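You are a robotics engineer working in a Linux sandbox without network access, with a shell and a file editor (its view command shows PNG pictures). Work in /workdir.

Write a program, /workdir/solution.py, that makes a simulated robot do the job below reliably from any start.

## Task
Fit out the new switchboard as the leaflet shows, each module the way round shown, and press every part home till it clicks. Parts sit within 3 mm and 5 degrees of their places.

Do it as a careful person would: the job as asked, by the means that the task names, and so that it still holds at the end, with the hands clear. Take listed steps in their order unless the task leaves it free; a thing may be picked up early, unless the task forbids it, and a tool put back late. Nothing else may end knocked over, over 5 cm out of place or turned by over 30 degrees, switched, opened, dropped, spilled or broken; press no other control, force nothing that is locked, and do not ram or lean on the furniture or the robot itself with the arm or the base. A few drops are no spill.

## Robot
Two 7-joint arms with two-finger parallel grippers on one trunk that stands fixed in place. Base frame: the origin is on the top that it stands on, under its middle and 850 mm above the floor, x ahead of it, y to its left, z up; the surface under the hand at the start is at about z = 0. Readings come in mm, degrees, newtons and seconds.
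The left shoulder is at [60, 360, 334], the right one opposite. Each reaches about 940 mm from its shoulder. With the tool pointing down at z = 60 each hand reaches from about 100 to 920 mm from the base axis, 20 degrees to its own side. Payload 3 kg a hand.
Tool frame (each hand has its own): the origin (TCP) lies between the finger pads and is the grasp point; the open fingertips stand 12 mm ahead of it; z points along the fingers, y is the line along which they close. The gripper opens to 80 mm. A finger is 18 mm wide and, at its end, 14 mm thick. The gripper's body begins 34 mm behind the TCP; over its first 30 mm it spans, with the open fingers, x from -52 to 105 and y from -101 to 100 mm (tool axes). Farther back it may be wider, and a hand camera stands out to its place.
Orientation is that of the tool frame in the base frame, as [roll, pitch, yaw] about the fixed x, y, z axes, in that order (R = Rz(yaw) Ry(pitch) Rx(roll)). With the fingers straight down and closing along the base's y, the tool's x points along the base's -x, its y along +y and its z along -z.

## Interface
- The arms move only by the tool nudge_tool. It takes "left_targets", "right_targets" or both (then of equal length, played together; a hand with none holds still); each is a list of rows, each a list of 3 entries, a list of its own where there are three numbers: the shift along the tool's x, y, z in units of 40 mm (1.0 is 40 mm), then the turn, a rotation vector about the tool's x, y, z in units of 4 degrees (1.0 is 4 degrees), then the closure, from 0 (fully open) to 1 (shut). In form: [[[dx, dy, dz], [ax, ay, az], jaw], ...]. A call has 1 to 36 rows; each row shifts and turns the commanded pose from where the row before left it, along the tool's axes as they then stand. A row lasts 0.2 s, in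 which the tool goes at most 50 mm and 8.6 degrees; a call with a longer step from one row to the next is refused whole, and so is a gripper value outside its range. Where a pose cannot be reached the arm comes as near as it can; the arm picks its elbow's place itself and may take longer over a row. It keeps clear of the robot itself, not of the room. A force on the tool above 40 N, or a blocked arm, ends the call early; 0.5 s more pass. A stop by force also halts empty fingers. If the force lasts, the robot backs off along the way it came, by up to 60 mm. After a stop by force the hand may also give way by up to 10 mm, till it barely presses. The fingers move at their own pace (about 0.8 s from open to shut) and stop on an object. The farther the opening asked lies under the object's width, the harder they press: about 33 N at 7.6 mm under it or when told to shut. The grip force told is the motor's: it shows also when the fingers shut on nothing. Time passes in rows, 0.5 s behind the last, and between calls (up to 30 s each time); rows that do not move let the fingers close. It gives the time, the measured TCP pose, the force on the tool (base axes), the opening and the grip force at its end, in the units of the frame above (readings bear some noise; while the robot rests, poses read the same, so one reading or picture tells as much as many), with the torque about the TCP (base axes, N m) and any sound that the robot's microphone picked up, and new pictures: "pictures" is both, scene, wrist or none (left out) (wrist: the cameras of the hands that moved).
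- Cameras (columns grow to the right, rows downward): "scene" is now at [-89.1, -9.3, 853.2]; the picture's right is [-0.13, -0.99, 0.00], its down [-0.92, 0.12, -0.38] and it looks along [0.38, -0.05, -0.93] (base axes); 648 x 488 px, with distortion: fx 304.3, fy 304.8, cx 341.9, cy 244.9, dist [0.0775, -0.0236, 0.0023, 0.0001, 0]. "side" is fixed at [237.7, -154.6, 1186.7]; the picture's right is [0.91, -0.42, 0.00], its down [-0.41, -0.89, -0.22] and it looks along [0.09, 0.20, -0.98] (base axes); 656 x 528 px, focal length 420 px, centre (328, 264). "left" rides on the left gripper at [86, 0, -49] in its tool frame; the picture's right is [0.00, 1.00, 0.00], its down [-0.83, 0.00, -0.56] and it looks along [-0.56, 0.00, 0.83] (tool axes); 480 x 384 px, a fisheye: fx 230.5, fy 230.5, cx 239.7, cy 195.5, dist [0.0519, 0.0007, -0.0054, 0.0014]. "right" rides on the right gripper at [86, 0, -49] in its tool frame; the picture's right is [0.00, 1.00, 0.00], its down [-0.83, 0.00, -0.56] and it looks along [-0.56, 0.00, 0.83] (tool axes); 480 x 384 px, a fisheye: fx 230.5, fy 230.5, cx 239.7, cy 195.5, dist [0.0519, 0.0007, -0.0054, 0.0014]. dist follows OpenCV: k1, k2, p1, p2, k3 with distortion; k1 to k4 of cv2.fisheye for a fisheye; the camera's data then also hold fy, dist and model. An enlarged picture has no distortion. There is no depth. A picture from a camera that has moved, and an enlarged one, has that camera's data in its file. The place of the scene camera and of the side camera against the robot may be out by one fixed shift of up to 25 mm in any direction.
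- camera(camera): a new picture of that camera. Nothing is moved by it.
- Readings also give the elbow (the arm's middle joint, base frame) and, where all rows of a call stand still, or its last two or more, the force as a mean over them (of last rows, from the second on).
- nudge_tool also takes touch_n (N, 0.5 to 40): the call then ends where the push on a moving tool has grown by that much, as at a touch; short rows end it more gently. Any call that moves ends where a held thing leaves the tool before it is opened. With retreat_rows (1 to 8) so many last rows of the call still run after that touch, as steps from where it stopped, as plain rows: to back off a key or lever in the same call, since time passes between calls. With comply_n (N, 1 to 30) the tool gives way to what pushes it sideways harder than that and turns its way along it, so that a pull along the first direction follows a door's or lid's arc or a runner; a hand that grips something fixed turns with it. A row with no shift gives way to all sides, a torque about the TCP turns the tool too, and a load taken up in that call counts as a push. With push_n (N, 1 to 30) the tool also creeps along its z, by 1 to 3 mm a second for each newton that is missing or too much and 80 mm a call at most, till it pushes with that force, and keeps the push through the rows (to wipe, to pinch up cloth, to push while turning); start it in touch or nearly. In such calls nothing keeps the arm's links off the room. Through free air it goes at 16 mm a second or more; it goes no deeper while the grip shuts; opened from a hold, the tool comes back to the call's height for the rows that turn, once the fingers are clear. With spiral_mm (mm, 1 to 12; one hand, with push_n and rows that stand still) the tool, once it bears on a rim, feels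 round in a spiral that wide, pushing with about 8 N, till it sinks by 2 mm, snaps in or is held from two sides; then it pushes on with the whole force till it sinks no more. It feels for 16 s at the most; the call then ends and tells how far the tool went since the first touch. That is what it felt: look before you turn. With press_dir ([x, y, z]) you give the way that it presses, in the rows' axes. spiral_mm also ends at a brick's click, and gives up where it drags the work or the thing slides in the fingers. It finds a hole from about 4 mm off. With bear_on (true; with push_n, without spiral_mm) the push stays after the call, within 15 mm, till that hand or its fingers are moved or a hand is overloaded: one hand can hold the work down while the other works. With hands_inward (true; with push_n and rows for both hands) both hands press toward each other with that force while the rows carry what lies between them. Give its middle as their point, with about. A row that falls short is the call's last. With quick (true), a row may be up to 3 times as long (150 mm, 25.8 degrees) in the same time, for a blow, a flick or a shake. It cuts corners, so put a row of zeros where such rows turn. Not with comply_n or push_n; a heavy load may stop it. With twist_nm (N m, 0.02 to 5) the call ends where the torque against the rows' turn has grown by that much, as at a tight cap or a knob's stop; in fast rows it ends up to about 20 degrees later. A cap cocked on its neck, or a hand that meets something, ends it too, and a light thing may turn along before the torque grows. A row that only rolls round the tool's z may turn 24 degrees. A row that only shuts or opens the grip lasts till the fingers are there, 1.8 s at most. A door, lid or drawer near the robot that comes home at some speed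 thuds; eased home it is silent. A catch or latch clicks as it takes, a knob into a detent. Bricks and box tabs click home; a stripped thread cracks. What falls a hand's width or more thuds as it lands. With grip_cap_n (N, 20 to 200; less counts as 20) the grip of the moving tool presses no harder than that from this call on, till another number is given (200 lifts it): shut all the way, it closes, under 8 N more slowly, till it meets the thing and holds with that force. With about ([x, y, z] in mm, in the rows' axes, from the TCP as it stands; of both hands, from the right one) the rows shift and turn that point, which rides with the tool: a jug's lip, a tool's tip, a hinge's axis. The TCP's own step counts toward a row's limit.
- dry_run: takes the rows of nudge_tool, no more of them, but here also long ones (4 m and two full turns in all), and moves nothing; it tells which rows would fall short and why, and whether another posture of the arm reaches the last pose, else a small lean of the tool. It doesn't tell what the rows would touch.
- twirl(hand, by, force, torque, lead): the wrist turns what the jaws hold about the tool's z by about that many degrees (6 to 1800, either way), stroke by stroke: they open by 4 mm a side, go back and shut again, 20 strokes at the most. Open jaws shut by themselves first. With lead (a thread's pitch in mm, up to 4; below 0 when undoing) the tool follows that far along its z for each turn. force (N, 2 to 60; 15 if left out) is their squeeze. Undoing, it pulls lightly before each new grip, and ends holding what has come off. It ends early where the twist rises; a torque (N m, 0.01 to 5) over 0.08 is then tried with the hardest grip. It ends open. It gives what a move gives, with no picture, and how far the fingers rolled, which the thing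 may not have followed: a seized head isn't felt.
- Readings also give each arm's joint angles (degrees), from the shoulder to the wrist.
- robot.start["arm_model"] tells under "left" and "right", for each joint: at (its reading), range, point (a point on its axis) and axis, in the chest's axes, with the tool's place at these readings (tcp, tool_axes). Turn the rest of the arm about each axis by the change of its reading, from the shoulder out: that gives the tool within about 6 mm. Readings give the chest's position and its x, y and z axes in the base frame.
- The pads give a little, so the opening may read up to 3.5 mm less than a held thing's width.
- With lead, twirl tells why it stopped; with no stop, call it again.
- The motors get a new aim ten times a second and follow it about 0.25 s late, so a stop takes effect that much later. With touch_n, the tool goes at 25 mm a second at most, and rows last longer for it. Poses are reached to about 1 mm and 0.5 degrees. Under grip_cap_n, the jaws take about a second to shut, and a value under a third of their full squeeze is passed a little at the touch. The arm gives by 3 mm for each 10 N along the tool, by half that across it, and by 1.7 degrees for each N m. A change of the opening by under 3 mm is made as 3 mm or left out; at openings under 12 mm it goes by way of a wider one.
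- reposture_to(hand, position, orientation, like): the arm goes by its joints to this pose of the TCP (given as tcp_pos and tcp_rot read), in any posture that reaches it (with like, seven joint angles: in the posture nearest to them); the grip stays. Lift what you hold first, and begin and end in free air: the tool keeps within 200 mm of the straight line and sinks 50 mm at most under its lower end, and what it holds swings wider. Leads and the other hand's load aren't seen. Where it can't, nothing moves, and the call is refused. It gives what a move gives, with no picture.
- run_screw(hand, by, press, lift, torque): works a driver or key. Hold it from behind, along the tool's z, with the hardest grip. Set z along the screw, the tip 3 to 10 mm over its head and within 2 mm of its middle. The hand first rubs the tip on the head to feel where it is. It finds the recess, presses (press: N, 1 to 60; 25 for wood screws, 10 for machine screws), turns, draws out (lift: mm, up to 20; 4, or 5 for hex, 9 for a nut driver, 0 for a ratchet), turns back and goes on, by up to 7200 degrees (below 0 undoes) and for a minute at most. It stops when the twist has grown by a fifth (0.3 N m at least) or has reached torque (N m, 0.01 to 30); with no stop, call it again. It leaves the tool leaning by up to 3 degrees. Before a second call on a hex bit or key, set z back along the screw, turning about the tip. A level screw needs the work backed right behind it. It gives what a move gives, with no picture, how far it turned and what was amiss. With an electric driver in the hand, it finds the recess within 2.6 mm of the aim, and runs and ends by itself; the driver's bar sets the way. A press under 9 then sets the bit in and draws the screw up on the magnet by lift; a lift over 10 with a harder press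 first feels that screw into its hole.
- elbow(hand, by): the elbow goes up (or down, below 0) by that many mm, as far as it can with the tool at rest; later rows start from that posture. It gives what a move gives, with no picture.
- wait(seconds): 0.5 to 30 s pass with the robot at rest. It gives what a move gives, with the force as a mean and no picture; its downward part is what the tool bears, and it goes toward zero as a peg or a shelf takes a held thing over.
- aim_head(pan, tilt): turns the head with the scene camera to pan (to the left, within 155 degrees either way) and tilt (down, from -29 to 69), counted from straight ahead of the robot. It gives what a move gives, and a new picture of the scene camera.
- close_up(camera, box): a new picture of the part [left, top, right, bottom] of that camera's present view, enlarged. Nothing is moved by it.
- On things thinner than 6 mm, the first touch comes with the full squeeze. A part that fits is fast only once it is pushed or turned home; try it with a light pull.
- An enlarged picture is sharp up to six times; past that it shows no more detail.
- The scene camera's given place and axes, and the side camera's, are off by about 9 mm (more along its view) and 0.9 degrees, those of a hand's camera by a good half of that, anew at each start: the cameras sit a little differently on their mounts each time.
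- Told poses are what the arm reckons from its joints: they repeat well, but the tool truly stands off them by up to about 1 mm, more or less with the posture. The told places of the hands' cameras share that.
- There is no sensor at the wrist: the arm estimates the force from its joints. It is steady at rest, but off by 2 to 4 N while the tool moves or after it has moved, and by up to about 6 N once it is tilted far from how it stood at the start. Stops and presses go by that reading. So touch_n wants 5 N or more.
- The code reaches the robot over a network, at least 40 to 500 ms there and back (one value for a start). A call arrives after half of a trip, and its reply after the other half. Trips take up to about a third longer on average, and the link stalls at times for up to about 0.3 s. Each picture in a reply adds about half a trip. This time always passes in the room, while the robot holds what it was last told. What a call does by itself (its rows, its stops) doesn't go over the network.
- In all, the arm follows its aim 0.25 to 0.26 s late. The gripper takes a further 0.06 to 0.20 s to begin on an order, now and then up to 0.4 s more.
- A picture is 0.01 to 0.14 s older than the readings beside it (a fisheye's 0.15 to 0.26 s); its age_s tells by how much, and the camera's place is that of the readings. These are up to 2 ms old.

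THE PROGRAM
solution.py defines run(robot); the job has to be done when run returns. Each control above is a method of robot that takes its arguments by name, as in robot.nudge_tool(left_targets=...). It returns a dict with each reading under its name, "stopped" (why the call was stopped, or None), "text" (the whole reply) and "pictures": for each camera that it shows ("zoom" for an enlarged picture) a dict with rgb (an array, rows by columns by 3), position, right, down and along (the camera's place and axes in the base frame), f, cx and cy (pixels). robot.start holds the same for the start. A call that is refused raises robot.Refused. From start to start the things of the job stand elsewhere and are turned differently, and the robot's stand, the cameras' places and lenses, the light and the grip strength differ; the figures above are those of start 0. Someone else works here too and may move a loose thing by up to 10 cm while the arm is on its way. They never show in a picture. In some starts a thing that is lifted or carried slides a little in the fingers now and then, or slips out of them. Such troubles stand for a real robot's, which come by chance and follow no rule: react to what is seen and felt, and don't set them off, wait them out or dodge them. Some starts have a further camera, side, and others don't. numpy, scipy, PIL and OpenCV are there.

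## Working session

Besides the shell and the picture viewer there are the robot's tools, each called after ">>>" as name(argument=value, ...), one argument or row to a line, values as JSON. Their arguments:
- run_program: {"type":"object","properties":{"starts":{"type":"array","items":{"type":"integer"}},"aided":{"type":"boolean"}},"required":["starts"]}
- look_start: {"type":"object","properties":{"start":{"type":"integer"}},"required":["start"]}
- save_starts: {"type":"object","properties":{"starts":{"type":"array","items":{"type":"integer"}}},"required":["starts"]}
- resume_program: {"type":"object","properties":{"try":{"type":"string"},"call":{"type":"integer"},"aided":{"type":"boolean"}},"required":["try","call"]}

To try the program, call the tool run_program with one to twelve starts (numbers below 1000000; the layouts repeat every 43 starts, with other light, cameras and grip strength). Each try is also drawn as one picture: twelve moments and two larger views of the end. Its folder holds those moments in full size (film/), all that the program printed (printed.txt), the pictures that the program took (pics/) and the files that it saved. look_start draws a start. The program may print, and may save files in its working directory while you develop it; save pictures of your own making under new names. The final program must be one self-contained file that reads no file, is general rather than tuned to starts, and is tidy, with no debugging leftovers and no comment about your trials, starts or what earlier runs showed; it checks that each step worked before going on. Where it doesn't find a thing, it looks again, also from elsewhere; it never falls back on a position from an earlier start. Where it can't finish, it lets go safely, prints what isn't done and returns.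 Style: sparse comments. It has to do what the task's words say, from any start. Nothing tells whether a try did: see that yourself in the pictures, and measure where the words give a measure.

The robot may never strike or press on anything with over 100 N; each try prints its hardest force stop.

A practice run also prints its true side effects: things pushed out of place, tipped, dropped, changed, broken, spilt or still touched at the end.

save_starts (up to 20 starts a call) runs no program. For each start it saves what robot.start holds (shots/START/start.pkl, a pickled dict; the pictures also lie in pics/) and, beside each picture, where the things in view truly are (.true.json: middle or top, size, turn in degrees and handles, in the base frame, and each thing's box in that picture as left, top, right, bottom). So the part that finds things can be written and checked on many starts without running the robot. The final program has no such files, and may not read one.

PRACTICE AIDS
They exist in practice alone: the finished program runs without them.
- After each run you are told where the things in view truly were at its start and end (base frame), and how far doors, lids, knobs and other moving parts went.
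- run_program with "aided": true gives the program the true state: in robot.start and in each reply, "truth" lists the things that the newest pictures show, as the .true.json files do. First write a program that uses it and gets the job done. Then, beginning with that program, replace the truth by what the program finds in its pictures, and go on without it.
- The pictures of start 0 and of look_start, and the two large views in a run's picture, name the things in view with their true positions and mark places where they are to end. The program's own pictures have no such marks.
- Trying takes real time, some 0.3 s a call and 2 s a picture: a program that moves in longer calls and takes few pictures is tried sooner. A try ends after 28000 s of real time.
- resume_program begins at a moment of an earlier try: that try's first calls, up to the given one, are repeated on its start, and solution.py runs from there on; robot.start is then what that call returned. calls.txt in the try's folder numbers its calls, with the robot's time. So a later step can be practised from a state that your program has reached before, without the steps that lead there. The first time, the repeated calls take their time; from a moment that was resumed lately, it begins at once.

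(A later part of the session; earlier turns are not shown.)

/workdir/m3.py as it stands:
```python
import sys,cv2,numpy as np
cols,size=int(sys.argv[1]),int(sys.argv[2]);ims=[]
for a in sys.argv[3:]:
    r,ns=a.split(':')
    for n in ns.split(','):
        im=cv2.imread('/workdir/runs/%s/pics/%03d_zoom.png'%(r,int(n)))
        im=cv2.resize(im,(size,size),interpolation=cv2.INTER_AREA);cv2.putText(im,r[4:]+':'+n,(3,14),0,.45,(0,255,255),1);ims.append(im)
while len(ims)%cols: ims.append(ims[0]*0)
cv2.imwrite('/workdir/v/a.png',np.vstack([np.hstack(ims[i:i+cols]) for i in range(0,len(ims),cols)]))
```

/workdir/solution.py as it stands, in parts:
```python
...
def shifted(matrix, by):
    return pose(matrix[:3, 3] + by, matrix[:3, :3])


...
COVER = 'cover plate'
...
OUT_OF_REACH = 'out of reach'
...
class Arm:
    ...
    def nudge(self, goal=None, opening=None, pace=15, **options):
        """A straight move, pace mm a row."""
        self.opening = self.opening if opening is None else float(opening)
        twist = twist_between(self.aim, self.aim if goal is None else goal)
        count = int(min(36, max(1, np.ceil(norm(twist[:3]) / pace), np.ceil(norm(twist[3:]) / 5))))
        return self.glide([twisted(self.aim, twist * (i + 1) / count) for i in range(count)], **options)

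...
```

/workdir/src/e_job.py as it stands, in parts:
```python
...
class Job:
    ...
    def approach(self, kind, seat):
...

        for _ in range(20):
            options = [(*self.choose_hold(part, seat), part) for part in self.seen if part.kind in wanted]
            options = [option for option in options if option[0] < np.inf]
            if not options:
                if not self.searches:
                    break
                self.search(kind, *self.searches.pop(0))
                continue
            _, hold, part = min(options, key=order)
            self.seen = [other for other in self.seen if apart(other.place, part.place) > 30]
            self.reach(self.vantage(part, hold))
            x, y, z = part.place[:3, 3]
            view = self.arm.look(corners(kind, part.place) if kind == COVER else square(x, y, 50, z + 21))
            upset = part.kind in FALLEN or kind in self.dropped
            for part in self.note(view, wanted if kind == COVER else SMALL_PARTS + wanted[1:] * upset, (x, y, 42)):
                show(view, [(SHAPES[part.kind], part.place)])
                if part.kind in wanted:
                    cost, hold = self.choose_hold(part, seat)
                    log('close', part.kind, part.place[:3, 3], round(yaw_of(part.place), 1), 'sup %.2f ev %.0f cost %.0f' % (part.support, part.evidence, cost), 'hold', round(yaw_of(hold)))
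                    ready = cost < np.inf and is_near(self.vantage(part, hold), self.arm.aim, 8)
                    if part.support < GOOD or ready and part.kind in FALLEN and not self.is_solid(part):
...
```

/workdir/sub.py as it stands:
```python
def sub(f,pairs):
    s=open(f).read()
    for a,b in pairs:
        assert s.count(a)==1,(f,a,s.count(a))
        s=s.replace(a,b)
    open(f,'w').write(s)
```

View /workdir/runs/074_start214/film.png

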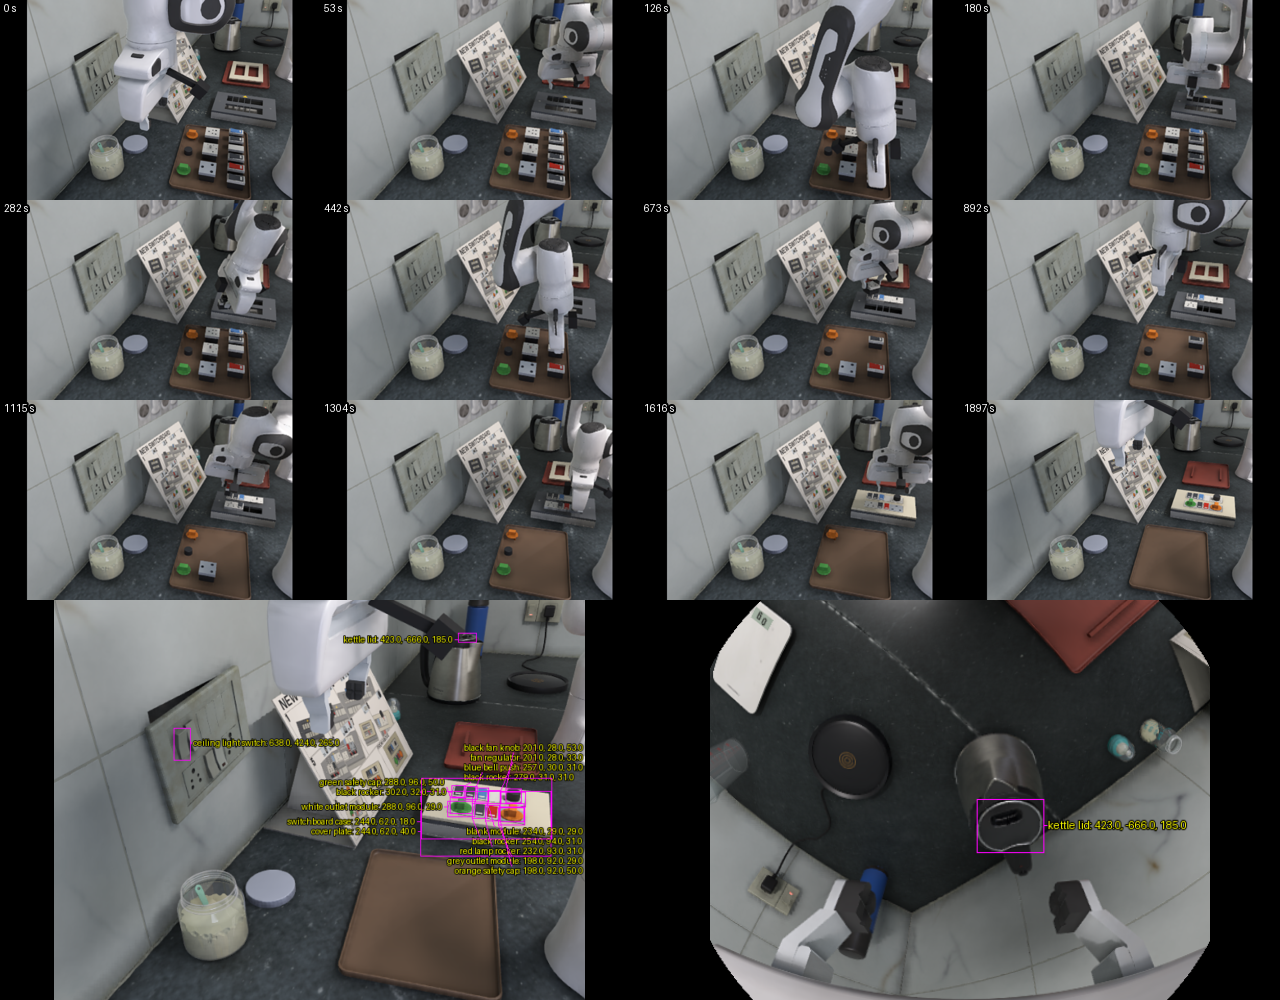

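```bash
cd /workdir && grep -n -A16 "rubs = \[4.5" src/e_job.py; python3 m3.py 3 480 074_start212:716,730,736; grep -n -A8 "'knob'" src/b_shapes.py | head -40; grep -n -A22 "def lower" solution.py;  grep -n -A24 "def take(" solution.py
```

```text
529:        rubs = [4.5, 3.5, 2.5] if kind == COVER else []
530-        for _ in range(36):
531-            proud, force = arm.tool[2, 3] - home[2, 3], arm.reading('wrist_force')[2] - rest
532-            trace.append('%s%.1f/%.0f' % ('*' * ('snap' in arm.reply['text']), proud, force))
533-            ended = force > (22 if arm.clicked and proud < 0.4 else most) or proud < -3
534-            if ended:
535-                break
536-            if rubs and force > 7 and proud > 3:
537-                # The cover lies on the modules' heads; slid about, it drops over them.
538-                trace.append('RUB')
539-                arm.rub(rubs.pop())
540-            elif arm.nudge(shifted(arm.aim, (0, 0, -1.5 if force < 20 else -0.9)), pace=0.55) == OUT_OF_REACH:
541-                break
542-        log('  press', *trace, 'CLICK' if arm.clicked else 'NO CLICK')
543-        arm.nudge(shifted(hover, (0, 0, 10)), pace=8)
544-        arm.nudge(upright(arm.aim), opening=80)
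545-        if not ended:
181:    'knob': Shape(circle(24.2, 16) + circle(25.8, 0.2), drum(23.5, 0, 16) + drum(27.5, 2, 11),
182-                  [((x, y, 16), BLACK) for x in (-5, 5) for y in (-5, 5)]),
183-    'green cap': cap(GREEN),
184-    'orange cap': cap(ORANGE),
185-}
186-
187-SMALL_PARTS = [kind for kind in SHAPES if kind not in ('case', COVER)]
188-COUNTER, TRAY_FLOOR, COVER_REST, CASE_TOP, MODULE_HEADS = 0, 4, 16, 36, 45
189-IN_SLOT = 14, 28.5
--
206:    'knob': (bare_knob(), [(0, 94, 10, 25)]),
207-    'green cap': (bare_cap(GREEN, [(0, 11.3), (-9.5, -10.7), (9.5, -10.7)]), CAP_RESTS),
208-    'orange cap': (bare_cap(ORANGE, [(0, 14.4), (-12.7, -11.1), (12.7, -11.1)]), CAP_RESTS),
209-}
210-FALLEN = {f'fallen {kind} ({number})': (kind, *rest)
211-          for kind, (_, rests) in RESTS.items() for number, rest in enumerate(rests)}
212-SHAPES.update({name: RESTS[kind][0].tipped(yaw, tilt) for name, (kind, yaw, tilt, _, _) in FALLEN.items()})
213-
214-
1291:    def lower(self, goal, gap):
1292-        """Goes down to the goal, making up for the arm's lag from gap mm above it; ends at a touch.
1293-
1294-        Gives how far above the goal the tool stands.
1295-        """
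1296-        arm = self.arm
1297-        above = shifted(goal, (0, 0, gap))
1298-        if not arm.nudge(above, pace=5, touch_n=9):
1299-            lag = (arm.tool[:3, 3] - above[:3, 3]) * [1, 1, 0]
1300-            arm.nudge(shifted(goal, -lag), pace=2, touch_n=9)
1301-        return arm.tool[2, 3] - goal[2, 3]
1302-
1303-    def take(self, kind, place, hold):
1304-        """From above a part: grips it and lifts it."""
1305-        arm, width = self.arm, grip_width(kind, hold)
1306-        tool = place @ hold @ flat(0, (0, 1.3, -1.3)[self.misses % 3], 0)
1307-        hover = at_height(tool, arm.aim[2, 3])
1308-        play = 7 if is_over(self.case, place) else np.clip(self.finger_room(kind, place, hold), 4, 12)
1309-        arm.nudge(hover, opening=width + play)
1310-        arm.nudge()
1311-        self.misses += 1
1312-        self.barred.append(tool)
1313-        short = self.lower(tool, SHAPES[kind].top + FINGER_REACH + 3 - hold[2, 3])
1303:    def take(self, kind, place, hold):
1304-        """From above a part: grips it and lifts it."""
1305-        arm, width = self.arm, grip_width(kind, hold)
1306-        tool = place @ hold @ flat(0, (0, 1.3, -1.3)[self.misses % 3], 0)
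1307-        hover = at_height(tool, arm.aim[2, 3])
1308-        play = 7 if is_over(self.case, place) else np.clip(self.finger_room(kind, place, hold), 4, 12)
1309-        arm.nudge(hover, opening=width + play)
1310-        arm.nudge()
1311-        self.misses += 1
1312-        self.barred.append(tool)
1313-        short = self.lower(tool, SHAPES[kind].top + FINGER_REACH + 3 - hold[2, 3])
1314-        if short > (5.5 if kind in FALLEN else 2.5):
1315-            arm.nudge(hover)
1316-            raise Trouble(f'the fingers met something beside the {kind}')
1317-        if short > 2.5:
1318-            arm.nudge(shifted(tool, (0, 0, short + 1)))
1319-        arm.nudge(opening=0)
1320-        if abs(arm.reading('width') - width + 1) > (7 if kind in FALLEN else 2.5):
1321-            arm.nudge(opening=width + 6)
1322-            arm.nudge(hover)
1323-            raise Trouble(f'the {kind} is not between the fingers')
1324-        self.seen = [other for other in self.seen if apart(other.place, place) > 10]
1325-        self.released, self.misses, self.barred, arm.clicked = None, 0, [], False
1326-        slide = np.linalg.inv(arm.tool) @ place @ upright(hold)
1327-        slide[1, 3] = 0
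```

View /workdir/v/a.png

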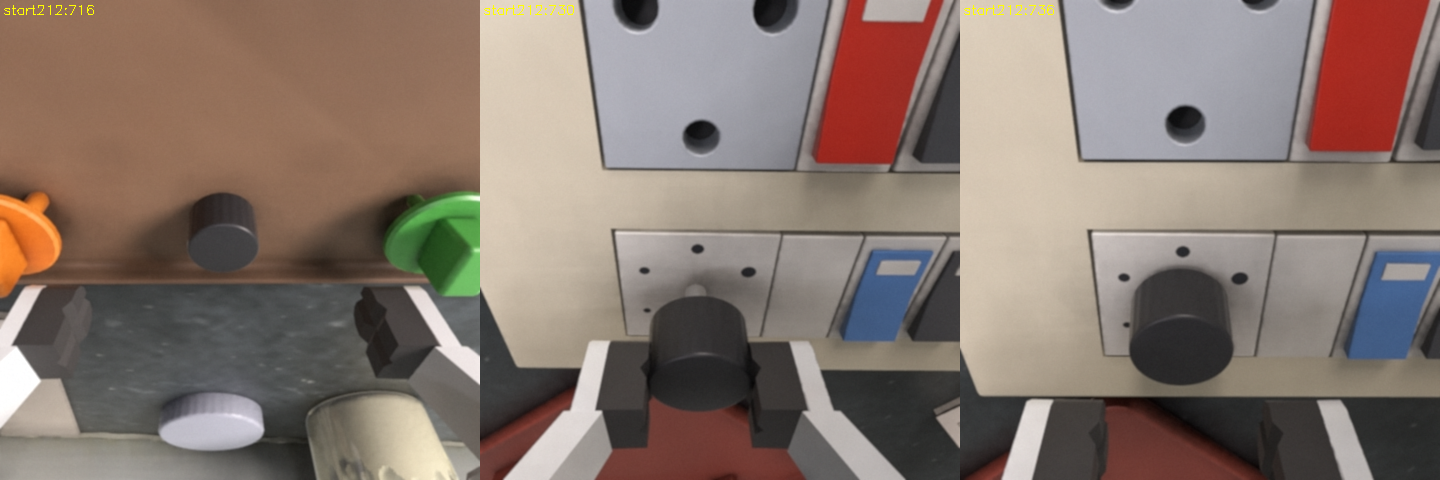

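```bash
cd /workdir && cat > ed38.py <<'EOF'
from sub import sub
sub('src/e_job.py',[("""        rubs = [4.5, 3.5, 2.5] if kind == COVER else []
""","""        rubs = [4.5, 3.5, 2.5] if kind == COVER else []
        stops = 0
"""),("""            elif arm.nudge(shifted(arm.aim, (0, 0, -1.5 if force < 20 else -0.9)), pace=0.55) == OUT_OF_REACH:
                break
""","""                continue
            stopped = arm.nudge(shifted(arm.aim, (0, 0, -1.5 if force < 20 else -0.9)), pace=0.55)
            stops += bool(stopped)
            if stopped == OUT_OF_REACH or stops == 3:
                break
""")])
EOF
python3 ed38.py && python3 final.py && python3 -m py_compile solution.py; diff final_074.py solution.py; cp solution.py final_075.py
```

```text
undefined set()
unused set()
unused attrs set()
1582 lines; longest 120 ; over 125: 0
1482a1483
>         stops = 0
1491c1492,1495
<             elif arm.nudge(shifted(arm.aim, (0, 0, -1.5 if force < 20 else -0.9)), pace=0.55) == OUT_OF_REACH:
---
>                 continue
>             stopped = arm.nudge(shifted(arm.aim, (0, 0, -1.5 if force < 20 else -0.9)), pace=0.55)
>             stops += bool(stopped)
>             if stopped == OUT_OF_REACH or stops == 3:
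```

>>> run_program(
  starts=[257,221,222,223,224,225,226,227,228,229],
)

```text
start 257: the program ran to its end; ended at 1827 s after 893 calls; force stops 3, the hardest at 48 N; side effects: none; picture: runs/075_start257/film.png
truly, at the start (base frame, mm): switchboard case middle [241.0, 67.0, 18.0], turned -178.0 degrees; black rocker middle [232.0, 367.0, 23.0], turned -83.0 degrees; black rocker middle [222.0, 446.0, 23.0], turned -83.0 degrees; blue bell push middle [246.0, 248.0, 23.0], turned -83.0 degrees; blank module middle [237.0, 327.0, 21.0], turned -83.0 degrees; fan regulator middle [308.0, 356.0, 25.0], turned -83.0 degrees; white outlet module middle [317.0, 277.0, 21.0], turned -83.0 degrees; black rocker middle [242.0, 287.0, 23.0], turned -83.0 degrees; red lamp rocker middle [227.0, 407.0, 23.0], turned -83.0 degrees; grey outlet module middle [298.0, 435.0, 21.0], turned -83.0 degrees; black fan knob middle [373.0, 364.0, 12.0], turned -83.0 degrees; green safety cap middle [363.0, 444.0, 17.0], turned -83.0 degrees; cover plate middle [264.0, -293.0, 20.0], turned -87.0 degrees; orange safety cap middle [383.0, 285.0, 17.0], turned -83.0 degrees; ceiling light switch middle [638.0, 424.0, 265.0], turned to 7.0 degrees (shut -7.0, open 7.0); sink light switch middle [638.0, 400.0, 268.0], turned to -7.0 degrees (shut -7.0, open 7.0)
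truly, at the end (base frame, mm): switchboard case middle [242.0, 63.0, 18.0], turned -178.0 degrees; black rocker middle [277.0, 32.0, 31.0], turned -178.0 degrees; black rocker middle [299.0, 32.0, 31.0], turned -178.0 degrees; blue bell push middle [254.0, 31.0, 31.0], turned -178.0 degrees; blank module middle [232.0, 30.0, 29.0], turned -178.0 degrees; fan regulator middle [198.0, 29.0, 33.0], turned -178.0 degrees; white outlet module middle [286.0, 96.0, 29.0], turned -178.0 degrees; black rocker middle [252.0, 95.0, 31.0], turned -178.0 degrees; red lamp rocker middle [229.0, 95.0, 31.0], turned -178.0 degrees; grey outlet module middle [196.0, 93.0, 29.0], turned -178.0 degrees; black fan knob middle [198.0, 29.0, 53.0], turned -178.0 degrees; green safety cap middle [286.0, 96.0, 50.0], turned -178.0 degrees; cover plate middle [242.0, 63.0, 40.0], turned -178.0 degrees; orange safety cap middle [196.0, 93.0, 50.0], turned -178.0 degrees; kettle lid middle [423.0, -666.0, 185.0], turned to -0.0 degrees (shut 0.0, open 80.0); ceiling light switch middle [638.0, 424.0, 265.0], turned to 7.0 degrees (shut -7.0, open 7.0)
truly, parts that move: ceiling light switch turns from -7 (shut) to 7 (open) degrees: 7 at the start, 7 to 7 on the way, 7 at the end; sink light switch turns from -7 (shut) to 7 (open) degrees: -7 at the start, -7 to -7 on the way, -7 at the end; right socket switch turns from -7 (shut) to 7 (open) degrees: -7 at the start, -7 to -7 on the way, -7 at the end; left socket switch turns from -7 (shut) to 7 (open) degrees: -7 at the start, -7 to -7 on the way, -7 at the end; kettle lid turns from 0 (shut) to 80 (open) degrees: -0 at the start, -0 to -0 on the way, -0 at the end
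install: the left arm finds no way to [241. 287.  73.]
install: the left arm finds no way to [241. 287.  73.]
install: the arm cannot press the red lamp rocker in this posture
install: the arm cannot press the orange cap in this posture
Every part has clicked home.

start 221: the program ran to its end; ended at 1192 s after 684 calls; force stops 0; side effects: none; picture: runs/075_start221/film.png
truly, at the start (base frame, mm): switchboard case middle [230.0, -60.0, 18.0], turned 133.0 degrees; black rocker middle [239.0, 341.0, 23.0], turned -92.0 degrees; black rocker middle [243.0, 421.0, 23.0], turned -92.0 degrees; blue bell push middle [234.0, 221.0, 23.0], turned -92.0 degrees; blank module middle [238.0, 301.0, 21.0], turned -92.0 degrees; fan regulator middle [313.0, 318.0, 25.0], turned -92.0 degrees; white outlet module middle [309.0, 238.0, 21.0], turned -92.0 degrees; black rocker middle [236.0, 261.0, 23.0], turned -92.0 degrees; red lamp rocker middle [241.0, 381.0, 23.0], turned -92.0 degrees; grey outlet module middle [316.0, 398.0, 21.0], turned -92.0 degrees; black fan knob middle [378.0, 315.0, 12.0], turned -92.0 degrees; green safety cap middle [382.0, 395.0, 17.0], turned -92.0 degrees; cover plate middle [307.0, -393.0, 20.0], turned -87.0 degrees; orange safety cap middle [375.0, 235.0, 17.0], turned -92.0 degrees; ceiling light switch middle [638.0, 374.0, 265.0], turned to 7.0 degrees (shut -7.0, open 7.0); sink light switch middle [638.0, 350.0, 268.0], turned to -7.0 degrees (shut -7.0, open 7.0)
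truly, at the end (base frame, mm): switchboard case middle [230.0, -65.0, 18.0], turned 133.0 degrees; black rocker middle [261.0, -51.0, 31.0], turned 133.0 degrees; black rocker middle [229.0, -111.0, 31.0], turned 133.0 degrees; blue bell push middle [214.0, -95.0, 31.0], turned 133.0 degrees; blank module middle [198.0, -79.0, 29.0], turned 133.0 degrees; fan regulator middle [176.0, -54.0, 33.0], turned 133.0 degrees; white outlet module middle [284.0, -75.0, 29.0], turned 133.0 degrees; black rocker middle [245.0, -128.0, 31.0], turned 134.0 degrees; red lamp rocker middle [245.0, -35.0, 31.0], turned 133.0 degrees; grey outlet module middle [222.0, -10.0, 29.0], turned 133.0 degrees; black fan knob middle [176.0, -54.0, 53.0], turned 134.0 degrees; green safety cap middle [284.0, -75.0, 50.0], turned 133.0 degrees; cover plate middle [230.0, -65.0, 40.0], turned 133.0 degrees; orange safety cap middle [222.0, -10.0, 50.0], turned 133.0 degrees; kettle lid middle [435.0, -759.0, 185.0], turned to -0.0 degrees (shut 0.0, open 80.0); ceiling light switch middle [638.0, 374.0, 265.0], turned to 7.0 degrees (shut -7.0, open 7.0)
truly, parts that move: ceiling light switch turns from -7 (shut) to 7 (open) degrees: 7 at the start, 7 to 7 on the way, 7 at the end; sink light switch turns from -7 (shut) to 7 (open) degrees: -7 at the start, -7 to -7 on the way, -7 at the end; right socket switch turns from -7 (shut) to 7 (open) degrees: -7 at the start, -7 to -7 on the way, -7 at the end; kettle lid turns from 0 (shut) to 80 (open) degrees: -0 at the start, -0 to -0 on the way, -0 at the end
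Every part has clicked home.

start 222: the program ran to its end; ended at 1776 s after 740 calls; force stops 0; side effects: none; picture: runs/075_start222/film.png
truly, at the start (base frame, mm): switchboard case middle [226.0, -3.0, 18.0], turned 133.0 degrees; black rocker middle [239.0, 335.0, 23.0], turned -90.0 degrees; black rocker middle [239.0, 415.0, 23.0], turned -90.0 degrees; blue bell push middle [239.0, 215.0, 23.0], turned -90.0 degrees; blank module middle [239.0, 295.0, 21.0], turned -90.0 degrees; fan regulator middle [313.0, 315.0, 25.0], turned -90.0 degrees; white outlet module middle [313.0, 235.0, 21.0], turned -90.0 degrees; black rocker middle [239.0, 255.0, 23.0], turned -90.0 degrees; red lamp rocker middle [239.0, 375.0, 23.0], turned -90.0 degrees; grey outlet module middle [313.0, 395.0, 21.0], turned -90.0 degrees; black fan knob middle [379.0, 315.0, 12.0], turned -90.0 degrees; green safety cap middle [379.0, 395.0, 17.0], turned -90.0 degrees; cover plate middle [284.0, -330.0, 20.0], turned -93.0 degrees; orange safety cap middle [379.0, 235.0, 17.0], turned -90.0 degrees; switchboard leaflet middle [549.0, -54.0, 133.0], turned -91.0 degrees; sink light switch middle [638.0, 350.0, 268.0], turned to -7.0 degrees (shut -7.0, open 7.0)
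truly, at the end (base frame, mm): switchboard case middle [224.0, -3.0, 18.0], turned 132.0 degrees; black rocker middle [255.0, 10.0, 31.0], turned 132.0 degrees; black rocker middle [222.0, -50.0, 31.0], turned 133.0 degrees; blue bell push middle [207.0, -34.0, 31.0], turned 132.0 degrees; blank module middle [193.0, -16.0, 29.0], turned 132.0 degrees; fan regulator middle [170.0, 8.0, 33.0], turned 132.0 degrees; white outlet module middle [278.0, -15.0, 29.0], turned 133.0 degrees; black rocker middle [238.0, -67.0, 31.0], turned 132.0 degrees; red lamp rocker middle [240.0, 26.0, 31.0], turned 132.0 degrees; grey outlet module middle [217.0, 51.0, 29.0], turned 133.0 degrees; black fan knob middle [170.0, 8.0, 53.0], turned 131.0 degrees; green safety cap middle [278.0, -15.0, 50.0], turned 132.0 degrees; cover plate middle [224.0, -3.0, 40.0], turned 132.0 degrees; orange safety cap middle [217.0, 51.0, 50.0], turned 132.0 degrees; ceiling light switch middle [638.0, 374.0, 265.0], turned to 7.0 degrees (shut -7.0, open 7.0); sink light switch middle [638.0, 350.0, 268.0], turned to -7.0 degrees (shut -7.0, open 7.0)
truly, parts that move: sink light switch turns from -7 (shut) to 7 (open) degrees: -7 at the start, -7 to -7 on the way, -7 at the end; ceiling light switch turns from -7 (shut) to 7 (open) degrees: 7 at the start, 7 to 7 on the way, 7 at the end; right socket switch turns from -7 (shut) to 7 (open) degrees: -7 at the start, -7 to -7 on the way, -7 at the end; left socket switch turns from -7 (shut) to 7 (open) degrees: -7 at the start, -7 to -7 on the way, -7 at the end
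travel: the part slipped out of the fingers
install: the white outlet has not come to its seat
Every part has clicked home.

start 223: the program ran to its end; ended at 1384 s after 567 calls; force stops 0; side effects: none; picture: runs/075_start223/film.png
truly, at the start (base frame, mm): switchboard case middle [221.0, -140.0, 18.0], turned 10.0 degrees; black rocker middle [239.0, 335.0, 23.0], turned -90.0 degrees; black rocker middle [239.0, 415.0, 23.0], turned -90.0 degrees; blue bell push middle [239.0, 215.0, 23.0], turned -90.0 degrees; blank module middle [239.0, 295.0, 21.0], turned -90.0 degrees; fan regulator middle [313.0, 315.0, 25.0], turned -90.0 degrees; white outlet module middle [313.0, 235.0, 21.0], turned -90.0 degrees; black rocker middle [239.0, 255.0, 23.0], turned -90.0 degrees; red lamp rocker middle [239.0, 375.0, 23.0], turned -90.0 degrees; grey outlet module middle [313.0, 395.0, 21.0], turned -90.0 degrees; black fan knob middle [379.0, 315.0, 12.0], turned -90.0 degrees; green safety cap middle [379.0, 395.0, 17.0], turned -90.0 degrees; cover plate middle [314.0, -394.0, 20.0], turned -90.0 degrees; orange safety cap middle [379.0, 235.0, 17.0], turned -90.0 degrees; sink light switch middle [638.0, 350.0, 268.0], turned to -7.0 degrees (shut -7.0, open 7.0); ceiling light switch middle [638.0, 374.0, 265.0], turned to 7.0 degrees (shut -7.0, open 7.0)
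truly, at the end (base frame, mm): switchboard case middle [224.0, -147.0, 18.0], turned 9.0 degrees; black rocker middle [208.0, -117.0, 31.0], turned 9.0 degrees; black rocker middle [185.0, -121.0, 31.0], turned 9.0 degrees; blue bell push middle [247.0, 265.0, 23.0], turned -94.0 degrees; blank module middle [239.0, 295.0, 21.0], turned -90.0 degrees; fan regulator middle [313.0, 315.0, 25.0], turned -90.0 degrees; white outlet module middle [313.0, 235.0, 21.0], turned -90.0 degrees; black rocker middle [163.0, -125.0, 31.0], turned 9.0 degrees; red lamp rocker middle [239.0, 375.0, 23.0], turned -90.0 degrees; grey outlet module middle [313.0, 395.0, 21.0], turned -90.0 degrees; black fan knob middle [379.0, 315.0, 12.0], turned -90.0 degrees; green safety cap middle [379.0, 395.0, 17.0], turned -90.0 degrees; cover plate middle [314.0, -394.0, 20.0], turned -90.0 degrees; orange safety cap middle [379.0, 235.0, 17.0], turned -90.0 degrees; ceiling light switch middle [638.0, 374.0, 265.0], turned to 7.0 degrees (shut -7.0, open 7.0); kettle lid middle [465.0, -762.0, 185.0], turned to -0.0 degrees (shut 0.0, open 80.0)
truly, parts that move: sink light switch turns from -7 (shut) to 7 (open) degrees: -7 at the start, -7 to -7 on the way, -7 at the end; ceiling light switch turns from -7 (shut) to 7 (open) degrees: 7 at the start, 7 to 7 on the way, 7 at the end; right socket switch turns from -7 (shut) to 7 (open) degrees: -7 at the start, -7 to -7 on the way, -7 at the end; left socket switch turns from -7 (shut) to 7 (open) degrees: -7 at the start, -7 to -7 on the way, -7 at the end; kettle lid turns from 0 (shut) to 80 (open) degrees: -0 at the start, -0 to -0 on the way, -0 at the end
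install: the blue bell push has not clicked home
install: the blue bell push has not clicked home
install: the blue bell push has not clicked home
install: the blue bell push has not clicked home
install: the blue bell push has not clicked home
install: the blue bell push has not clicked home
install: the blue bell push has not clicked home
install: the blue bell push has not clicked home
install: the blue bell push has not clicked home
Not fitted: blue bell push, blank module, fan regulator, white outlet, black rocker, red lamp rocker, grey outlet, cover plate, knob, green cap, orange cap

start 224: the program ran to its end; ended at 1064 s after 653 calls; force stops 0; side effects: none; picture: runs/075_start224/film.png
truly, at the start (base frame, mm): switchboard case middle [291.0, -50.0, 18.0], turned 111.0 degrees; black rocker middle [242.0, 337.0, 23.0], turned -94.0 degrees; black rocker middle [247.0, 416.0, 23.0], turned -94.0 degrees; blue bell push middle [233.0, 217.0, 23.0], turned -94.0 degrees; blank module middle [239.0, 297.0, 21.0], turned -94.0 degrees; fan regulator middle [314.0, 311.0, 25.0], turned -94.0 degrees; white outlet module middle [308.0, 231.0, 21.0], turned -94.0 degrees; black rocker middle [236.0, 257.0, 23.0], turned -94.0 degrees; red lamp rocker middle [244.0, 376.0, 23.0], turned -94.0 degrees; grey outlet module middle [311.0, 387.0, 21.0], turned -112.0 degrees; black fan knob middle [380.0, 306.0, 12.0], turned -94.0 degrees; green safety cap middle [386.0, 386.0, 17.0], turned -94.0 degrees; cover plate middle [291.0, -358.0, 20.0], turned -90.0 degrees; orange safety cap middle [374.0, 226.0, 17.0], turned -94.0 degrees; right socket switch middle [638.0, 294.0, 211.0], turned to -7.0 degrees (shut -7.0, open 7.0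); sink light switch middle [638.0, 350.0, 268.0], turned to -7.0 degrees (shut -7.0, open 7.0)
truly, at the end (base frame, mm): switchboard case middle [292.0, -52.0, 18.0], turned 111.0 degrees; black rocker middle [326.0, -51.0, 31.0], turned 111.0 degrees; black rocker middle [282.0, -116.0, 31.0], turned 111.0 degrees; blue bell push middle [266.0, -74.0, 31.0], turned 111.0 degrees; blank module middle [257.0, -53.0, 29.0], turned 111.0 degrees; fan regulator middle [246.0, -22.0, 33.0], turned 111.0 degrees; white outlet module middle [338.0, -83.0, 29.0], turned 111.0 degrees; black rocker middle [274.0, -95.0, 31.0], turned 111.0 degrees; red lamp rocker middle [318.0, -30.0, 31.0], turned 111.0 degrees; grey outlet module middle [305.0, 1.0, 29.0], turned 110.0 degrees; black fan knob middle [246.0, -22.0, 53.0], turned 112.0 degrees; green safety cap middle [338.0, -83.0, 50.0], turned 111.0 degrees; cover plate middle [292.0, -52.0, 40.0], turned 111.0 degrees; orange safety cap middle [305.0, 1.0, 50.0], turned 111.0 degrees; ceiling light switch middle [638.0, 374.0, 265.0], turned to 7.0 degrees (shut -7.0, open 7.0); sink light switch middle [638.0, 350.0, 268.0], turned to -7.0 degrees (shut -7.0, open 7.0)
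truly, parts that move: right socket switch turns from -7 (shut) to 7 (open) degrees: -7 at the start, -7 to -7 on the way, -7 at the end; sink light switch turns from -7 (shut) to 7 (open) degrees: -7 at the start, -7 to -7 on the way, -7 at the end; left socket switch turns from -7 (shut) to 7 (open) degrees: -7 at the start, -7 to -7 on the way, -7 at the end; kettle lid turns from 0 (shut) to 80 (open) degrees: -0 at the start, -0 to -0 on the way, -0 at the end; ceiling light switch turns from -7 (shut) to 7 (open) degrees: 7 at the start, 7 to 7 on the way, 7 at the end
Every part has clicked home.

start 225: the program ran to its end; ended at 453 s after 285 calls; force stops 0; side effects: none; picture: runs/075_start225/film.png
truly, at the start (base frame, mm): switchboard case middle [253.0, 13.0, 18.0], turned 146.0 degrees; black rocker middle [233.0, 347.0, 23.0], turned -91.0 degrees; black rocker middle [234.0, 427.0, 23.0], turned -91.0 degrees; blue bell push middle [232.0, 227.0, 23.0], turned -91.0 degrees; blank module middle [232.0, 307.0, 21.0], turned -91.0 degrees; fan regulator middle [307.0, 327.0, 25.0], turned -91.0 degrees; white outlet module middle [306.0, 247.0, 21.0], turned -91.0 degrees; black rocker middle [232.0, 267.0, 23.0], turned -91.0 degrees; red lamp rocker middle [233.0, 387.0, 23.0], turned -91.0 degrees; grey outlet module middle [307.0, 407.0, 21.0], turned -91.0 degrees; black fan knob middle [373.0, 326.0, 12.0], turned -91.0 degrees; green safety cap middle [373.0, 406.0, 17.0], turned -91.0 degrees; cover plate middle [283.0, -383.0, 20.0], turned -82.0 degrees; orange safety cap middle [372.0, 246.0, 17.0], turned -91.0 degrees; ceiling light switch middle [638.0, 374.0, 265.0], turned to 7.0 degrees (shut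 -7.0, open 7.0); sink light switch middle [638.0, 350.0, 268.0], turned to -7.0 degrees (shut -7.0, open 7.0)
truly, at the end (base frame, mm): switchboard case middle [253.0, 12.0, 18.0], turned 146.0 degrees; black rocker middle [233.0, 347.0, 23.0], turned -91.0 degrees; black rocker middle [266.0, -35.0, 47.0], turned 129.0 degrees; blue bell push middle [232.0, 227.0, 23.0], turned -91.0 degrees; blank module middle [232.0, 307.0, 21.0], turned -91.0 degrees; fan regulator middle [307.0, 327.0, 25.0], turned -91.0 degrees; white outlet module middle [306.0, 247.0, 21.0], turned -91.0 degrees; black rocker middle [232.0, 267.0, 23.0], turned -91.0 degrees; red lamp rocker middle [233.0, 387.0, 23.0], turned -91.0 degrees; grey outlet module middle [307.0, 407.0, 21.0], turned -91.0 degrees; black fan knob middle [373.0, 326.0, 12.0], turned -91.0 degrees; green safety cap middle [373.0, 406.0, 17.0], turned -91.0 degrees; cover plate middle [283.0, -383.0, 20.0], turned -82.0 degrees; orange safety cap middle [372.0, 246.0, 17.0], turned -91.0 degrees; kettle lid middle [421.0, -710.0, 185.0], turned to -0.0 degrees (shut 0.0, open 80.0); ceiling light switch middle [638.0, 374.0, 265.0], turned to 7.0 degrees (shut -7.0, open 7.0)
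truly, parts that move: ceiling light switch turns from -7 (shut) to 7 (open) degrees: 7 at the start, 7 to 7 on the way, 7 at the end; sink light switch turns from -7 (shut) to 7 (open) degrees: -7 at the start, -7 to -7 on the way, -7 at the end; right socket switch turns from -7 (shut) to 7 (open) degrees: -7 at the start, -7 to -7 on the way, -7 at the end; kettle lid turns from 0 (shut) to 80 (open) degrees: -0 at the start, -0 to -0 on the way, -0 at the end
travel: the part slipped out of the fingers
install: the black rocker has not come to its seat
install: the black rocker has not clicked home
install: the black rocker has not clicked home
install: the black rocker has not clicked home
install: the black rocker has not clicked home
install: the black rocker has not clicked home
install: the black rocker has not clicked home
install: the black rocker has not clicked home
install: the black rocker has not clicked home
Not fitted: black rocker, black rocker, blue bell push, blank module, fan regulator, white outlet, black rocker, red lamp rocker, grey outlet, cover plate, knob, green cap, orange cap

start 226: the program ran to its end; ended at 1456 s after 698 calls; force stops 0; side effects: none; picture: runs/075_start226/film.png
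truly, at the start (base frame, mm): switchboard case middle [213.0, -80.0, 18.0], turned -27.0 degrees; black rocker middle [236.0, 330.0, 23.0], turned -93.0 degrees; black rocker middle [240.0, 410.0, 23.0], turned -93.0 degrees; blue bell push middle [229.0, 210.0, 23.0], turned -93.0 degrees; blank module middle [233.0, 290.0, 21.0], turned -93.0 degrees; fan regulator middle [302.0, 318.0, 25.0], turned 90.0 degrees; white outlet module middle [304.0, 226.0, 21.0], turned -93.0 degrees; black rocker middle [231.0, 250.0, 23.0], turned -93.0 degrees; red lamp rocker middle [238.0, 370.0, 23.0], turned -93.0 degrees; grey outlet module middle [313.0, 386.0, 21.0], turned -93.0 degrees; black fan knob middle [374.0, 302.0, 12.0], turned -93.0 degrees; green safety cap middle [379.0, 382.0, 17.0], turned -93.0 degrees; cover plate middle [250.0, -392.0, 20.0], turned -90.0 degrees; orange safety cap middle [370.0, 222.0, 17.0], turned -93.0 degrees; ceiling light switch middle [638.0, 374.0, 265.0], turned to 7.0 degrees (shut -7.0, open 7.0); sink light switch middle [638.0, 350.0, 268.0], turned to -7.0 degrees (shut -7.0, open 7.0)
truly, at the end (base frame, mm): switchboard case middle [215.0, -81.0, 18.0], turned -27.0 degrees; black rocker middle [199.0, -38.0, 31.0], turned -27.0 degrees; black rocker middle [179.0, -27.0, 31.0], turned -27.0 degrees; blue bell push middle [219.0, -48.0, 31.0], turned -27.0 degrees; blank module middle [239.0, -58.0, 29.0], turned -27.0 degrees; fan regulator middle [269.0, -73.0, 33.0], turned -27.0 degrees; white outlet module middle [160.0, -89.0, 29.0], turned -27.0 degrees; black rocker middle [190.0, -105.0, 31.0], turned -27.0 degrees; red lamp rocker middle [210.0, -115.0, 31.0], turned -27.0 degrees; grey outlet module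 middle [240.0, -130.0, 29.0], turned -27.0 degrees; black fan knob middle [269.0, -73.0, 53.0], turned -28.0 degrees; green safety cap middle [160.0, -89.0, 50.0], turned -27.0 degrees; cover plate middle [215.0, -81.0, 40.0], turned -27.0 degrees; orange safety cap middle [240.0, -130.0, 50.0], turned -26.0 degrees; kettle lid middle [462.0, -740.0, 185.0], turned to -0.0 degrees (shut 0.0, open 80.0); ceiling light switch middle [638.0, 374.0, 265.0], turned to 7.0 degrees (shut -7.0, open 7.0)
truly, parts that move: ceiling light switch turns from -7 (shut) to 7 (open) degrees: 7 at the start, 7 to 7 on the way, 7 at the end; sink light switch turns from -7 (shut) to 7 (open) degrees: -7 at the start, -7 to -7 on the way, -7 at the end; right socket switch turns from -7 (shut) to 7 (open) degrees: -7 at the start, -7 to -7 on the way, -7 at the end; left socket switch turns from -7 (shut) to 7 (open) degrees: -7 at the start, -7 to -7 on the way, -7 at the end; kettle lid turns from 0 (shut) to 80 (open) degrees: -0 at the start, -0 to -0 on the way, -0 at the end
Every part has clicked home.

start 227: the program ran to its end; ended at 1735 s after 727 calls; force stops 0; side effects: none; picture: runs/075_start227/film.png
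truly, at the start (base frame, mm): switchboard case middle [244.0, -89.0, 18.0], turned 69.0 degrees; black rocker middle [237.0, 347.0, 23.0], turned -93.0 degrees; black rocker middle [241.0, 427.0, 23.0], turned -93.0 degrees; blue bell push middle [230.0, 227.0, 23.0], turned -93.0 degrees; blank module middle [235.0, 307.0, 21.0], turned -93.0 degrees; fan regulator middle [309.0, 323.0, 25.0], turned -93.0 degrees; white outlet module middle [305.0, 255.0, 21.0], turned 133.0 degrees; black rocker middle [232.0, 267.0, 23.0], turned -93.0 degrees; red lamp rocker middle [239.0, 387.0, 23.0], turned -93.0 degrees; grey outlet module middle [314.0, 403.0, 21.0], turned -93.0 degrees; black fan knob middle [375.0, 320.0, 12.0], turned -93.0 degrees; green safety cap middle [380.0, 400.0, 17.0], turned -93.0 degrees; cover plate middle [298.0, -396.0, 20.0], turned -88.0 degrees; orange safety cap middle [371.0, 240.0, 17.0], turned -93.0 degrees; sink light switch middle [638.0, 350.0, 268.0], turned to -7.0 degrees (shut -7.0, open 7.0); ceiling light switch middle [638.0, 374.0, 265.0], turned to 7.0 degrees (shut -7.0, open 7.0)
truly, at the end (base frame, mm): switchboard case middle [244.0, -89.0, 18.0], turned 69.0 degrees; black rocker middle [203.0, -109.0, 31.0], turned 69.0 degrees; black rocker middle [195.0, -130.0, 31.0], turned 69.0 degrees; blue bell push middle [211.0, -88.0, 31.0], turned 69.0 degrees; blank module middle [219.0, -67.0, 29.0], turned 69.0 degrees; fan regulator middle [231.0, -36.0, 33.0], turned 69.0 degrees; white outlet module middle [258.0, -143.0, 29.0], turned 69.0 degrees; black rocker middle [271.0, -112.0, 31.0], turned 69.0 degrees; red lamp rocker middle [279.0, -91.0, 31.0], turned 69.0 degrees; grey outlet module middle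 [291.0, -59.0, 29.0], turned 69.0 degrees; black fan knob middle [231.0, -36.0, 53.0], turned 68.0 degrees; green safety cap middle [258.0, -143.0, 50.0], turned 69.0 degrees; cover plate middle [244.0, -89.0, 40.0], turned 69.0 degrees; orange safety cap middle [291.0, -59.0, 50.0], turned 69.0 degrees; kettle lid middle [415.0, -723.0, 185.0], turned to -0.0 degrees (shut 0.0, open 80.0); ceiling light switch middle [638.0, 374.0, 265.0], turned to 7.0 degrees (shut -7.0, open 7.0)
truly, parts that move: sink light switch turns from -7 (shut) to 7 (open) degrees: -7 at the start, -7 to -7 on the way, -7 at the end; ceiling light switch turns from -7 (shut) to 7 (open) degrees: 7 at the start, 7 to 7 on the way, 7 at the end; right socket switch turns from -7 (shut) to 7 (open) degrees: -7 at the start, -7 to -7 on the way, -7 at the end; left socket switch turns from -7 (shut) to 7 (open) degrees: -7 at the start, -7 to -7 on the way, -7 at the end; kettle lid turns from 0 (shut) to 80 (open) degrees: -0 at the start, -0 to -0 on the way, -0 at the end
travel: the part slipped out of the fingers
install: the grey outlet has not come to its seat
Every part has clicked home.

start 228: the program ran to its end; ended at 1325 s after 698 calls; force stops 1, the hardest at 47 N; side effects: none; picture: runs/075_start228/film.png
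truly, at the start (base frame, mm): switchboard case middle [266.0, -26.0, 18.0], turned -136.0 degrees; black rocker middle [229.0, 334.0, 23.0], turned -86.0 degrees; black rocker middle [224.0, 413.0, 23.0], turned -86.0 degrees; blue bell push middle [236.0, 214.0, 23.0], turned -86.0 degrees; blank module middle [232.0, 294.0, 21.0], turned -86.0 degrees; fan regulator middle [312.0, 326.0, 25.0], turned -163.0 degrees; white outlet module middle [309.0, 238.0, 21.0], turned -86.0 degrees; black rocker middle [234.0, 254.0, 23.0], turned -86.0 degrees; red lamp rocker middle [227.0, 373.0, 23.0], turned -86.0 degrees; grey outlet module middle [299.0, 398.0, 21.0], turned -86.0 degrees; black fan knob middle [370.0, 322.0, 12.0], turned -86.0 degrees; green safety cap middle [365.0, 402.0, 17.0], turned -86.0 degrees; cover plate middle [343.0, -394.0, 20.0], turned -87.0 degrees; orange safety cap middle [375.0, 242.0, 17.0], turned -86.0 degrees; sink light switch middle [638.0, 350.0, 268.0], turned to -7.0 degrees (shut -7.0, open 7.0); ceiling light switch middle [638.0, 374.0, 265.0], turned to 7.0 degrees (shut -7.0, open 7.0)
truly, at the end (base frame, mm): switchboard case middle [269.0, -31.0, 18.0], turned -136.0 degrees; black rocker middle [256.0, -1.0, 31.0], turned -136.0 degrees; black rocker middle [332.0, -16.0, 31.0], turned -136.0 degrees; blue bell push middle [300.0, -46.0, 31.0], turned -137.0 degrees; blank module middle [284.0, -62.0, 29.0], turned -136.0 degrees; fan regulator middle [259.0, -85.0, 33.0], turned -136.0 degrees; white outlet module middle [279.0, 23.0, 29.0], turned -136.0 degrees; black rocker middle [316.0, -31.0, 31.0], turned -136.0 degrees; red lamp rocker middle [239.0, -16.0, 31.0], turned -136.0 degrees; grey outlet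 module middle [215.0, -39.0, 29.0], turned -135.0 degrees; black fan knob middle [259.0, -85.0, 53.0], turned -136.0 degrees; green safety cap middle [279.0, 23.0, 50.0], turned -136.0 degrees; cover plate middle [269.0, -31.0, 40.0], turned -136.0 degrees; orange safety cap middle [215.0, -39.0, 50.0], turned -136.0 degrees; ceiling light switch middle [638.0, 374.0, 265.0], turned to 7.0 degrees (shut -7.0, open 7.0); kettle lid middle [462.0, -767.0, 185.0], turned to -0.0 degrees (shut 0.0, open 80.0)
truly, parts that move: sink light switch turns from -7 (shut) to 7 (open) degrees: -7 at the start, -7 to -7 on the way, -7 at the end; ceiling light switch turns from -7 (shut) to 7 (open) degrees: 7 at the start, 7 to 7 on the way, 7 at the end; right socket switch turns from -7 (shut) to 7 (open) degrees: -7 at the start, -7 to -7 on the way, -7 at the end; kettle lid turns from 0 (shut) to 80 (open) degrees: -0 at the start, -0 to -0 on the way, -0 at the end
Every part has clicked home.

start 229: the program ran to its end; ended at 1213 s after 674 calls; force stops 0; side effects: none; picture: runs/075_start229/film.png
truly, at the start (base frame, mm): switchboard case middle [270.0, -81.0, 18.0], turned 90.0 degrees; black rocker middle [235.0, 329.0, 23.0], turned -91.0 degrees; black rocker middle [236.0, 409.0, 23.0], turned -91.0 degrees; blue bell push middle [233.0, 209.0, 23.0], turned -91.0 degrees; blank module middle [234.0, 289.0, 21.0], turned -91.0 degrees; fan regulator middle [308.0, 307.0, 25.0], turned -91.0 degrees; white outlet module middle [307.0, 227.0, 21.0], turned -91.0 degrees; black rocker middle [233.0, 249.0, 23.0], turned -91.0 degrees; red lamp rocker middle [235.0, 369.0, 23.0], turned -91.0 degrees; grey outlet module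 middle [310.0, 387.0, 21.0], turned -91.0 degrees; black fan knob middle [374.0, 306.0, 12.0], turned -91.0 degrees; green safety cap middle [376.0, 386.0, 17.0], turned -91.0 degrees; cover plate middle [275.0, -387.0, 20.0], turned -93.0 degrees; orange safety cap middle [373.0, 226.0, 17.0], turned -91.0 degrees; sink light switch middle [638.0, 350.0, 268.0], turned to -7.0 degrees (shut -7.0, open 7.0); right socket switch middle [638.0, 294.0, 211.0], turned to -7.0 degrees (shut -7.0, open 7.0)
truly, at the end (base frame, mm): switchboard case middle [270.0, -84.0, 18.0], turned 90.0 degrees; black rocker middle [302.0, -95.0, 31.0], turned 90.0 degrees; black rocker middle [238.0, -140.0, 31.0], turned 89.0 degrees; blue bell push middle [238.0, -95.0, 31.0], turned 89.0 degrees; blank module middle [238.0, -72.0, 29.0], turned 89.0 degrees; fan regulator middle [238.0, -38.0, 33.0], turned 89.0 degrees; white outlet module middle [302.0, -129.0, 29.0], turned 89.0 degrees; black rocker middle [237.0, -117.0, 31.0], turned 90.0 degrees; red lamp rocker middle [302.0, -73.0, 31.0], turned 89.0 degrees; grey outlet module middle [302.0, -39.0, 29.0], turned 89.0 degrees; black fan knob middle [238.0, -38.0, 53.0], turned 91.0 degrees; green safety cap middle [302.0, -129.0, 50.0], turned 89.0 degrees; cover plate middle [270.0, -84.0, 40.0], turned 89.0 degrees; orange safety cap middle [302.0, -39.0, 50.0], turned 88.0 degrees; ceiling light switch middle [638.0, 374.0, 265.0], turned to 7.0 degrees (shut -7.0, open 7.0); kettle lid middle [450.0, -767.0, 185.0], turned to -0.0 degrees (shut 0.0, open 80.0)
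truly, parts that move: sink light switch turns from -7 (shut) to 7 (open) degrees: -7 at the start, -7 to -7 on the way, -7 at the end; right socket switch turns from -7 (shut) to 7 (open) degrees: -7 at the start, -7 to -7 on the way, -7 at the end; kettle lid turns from 0 (shut) to 80 (open) degrees: -0 at the start, -0 to -0 on the way, -0 at the end; ceiling light switch turns from -7 (shut) to 7 (open) degrees: 7 at the start, 7 to 7 on the way, 7 at the end
Every part has clicked home.
```

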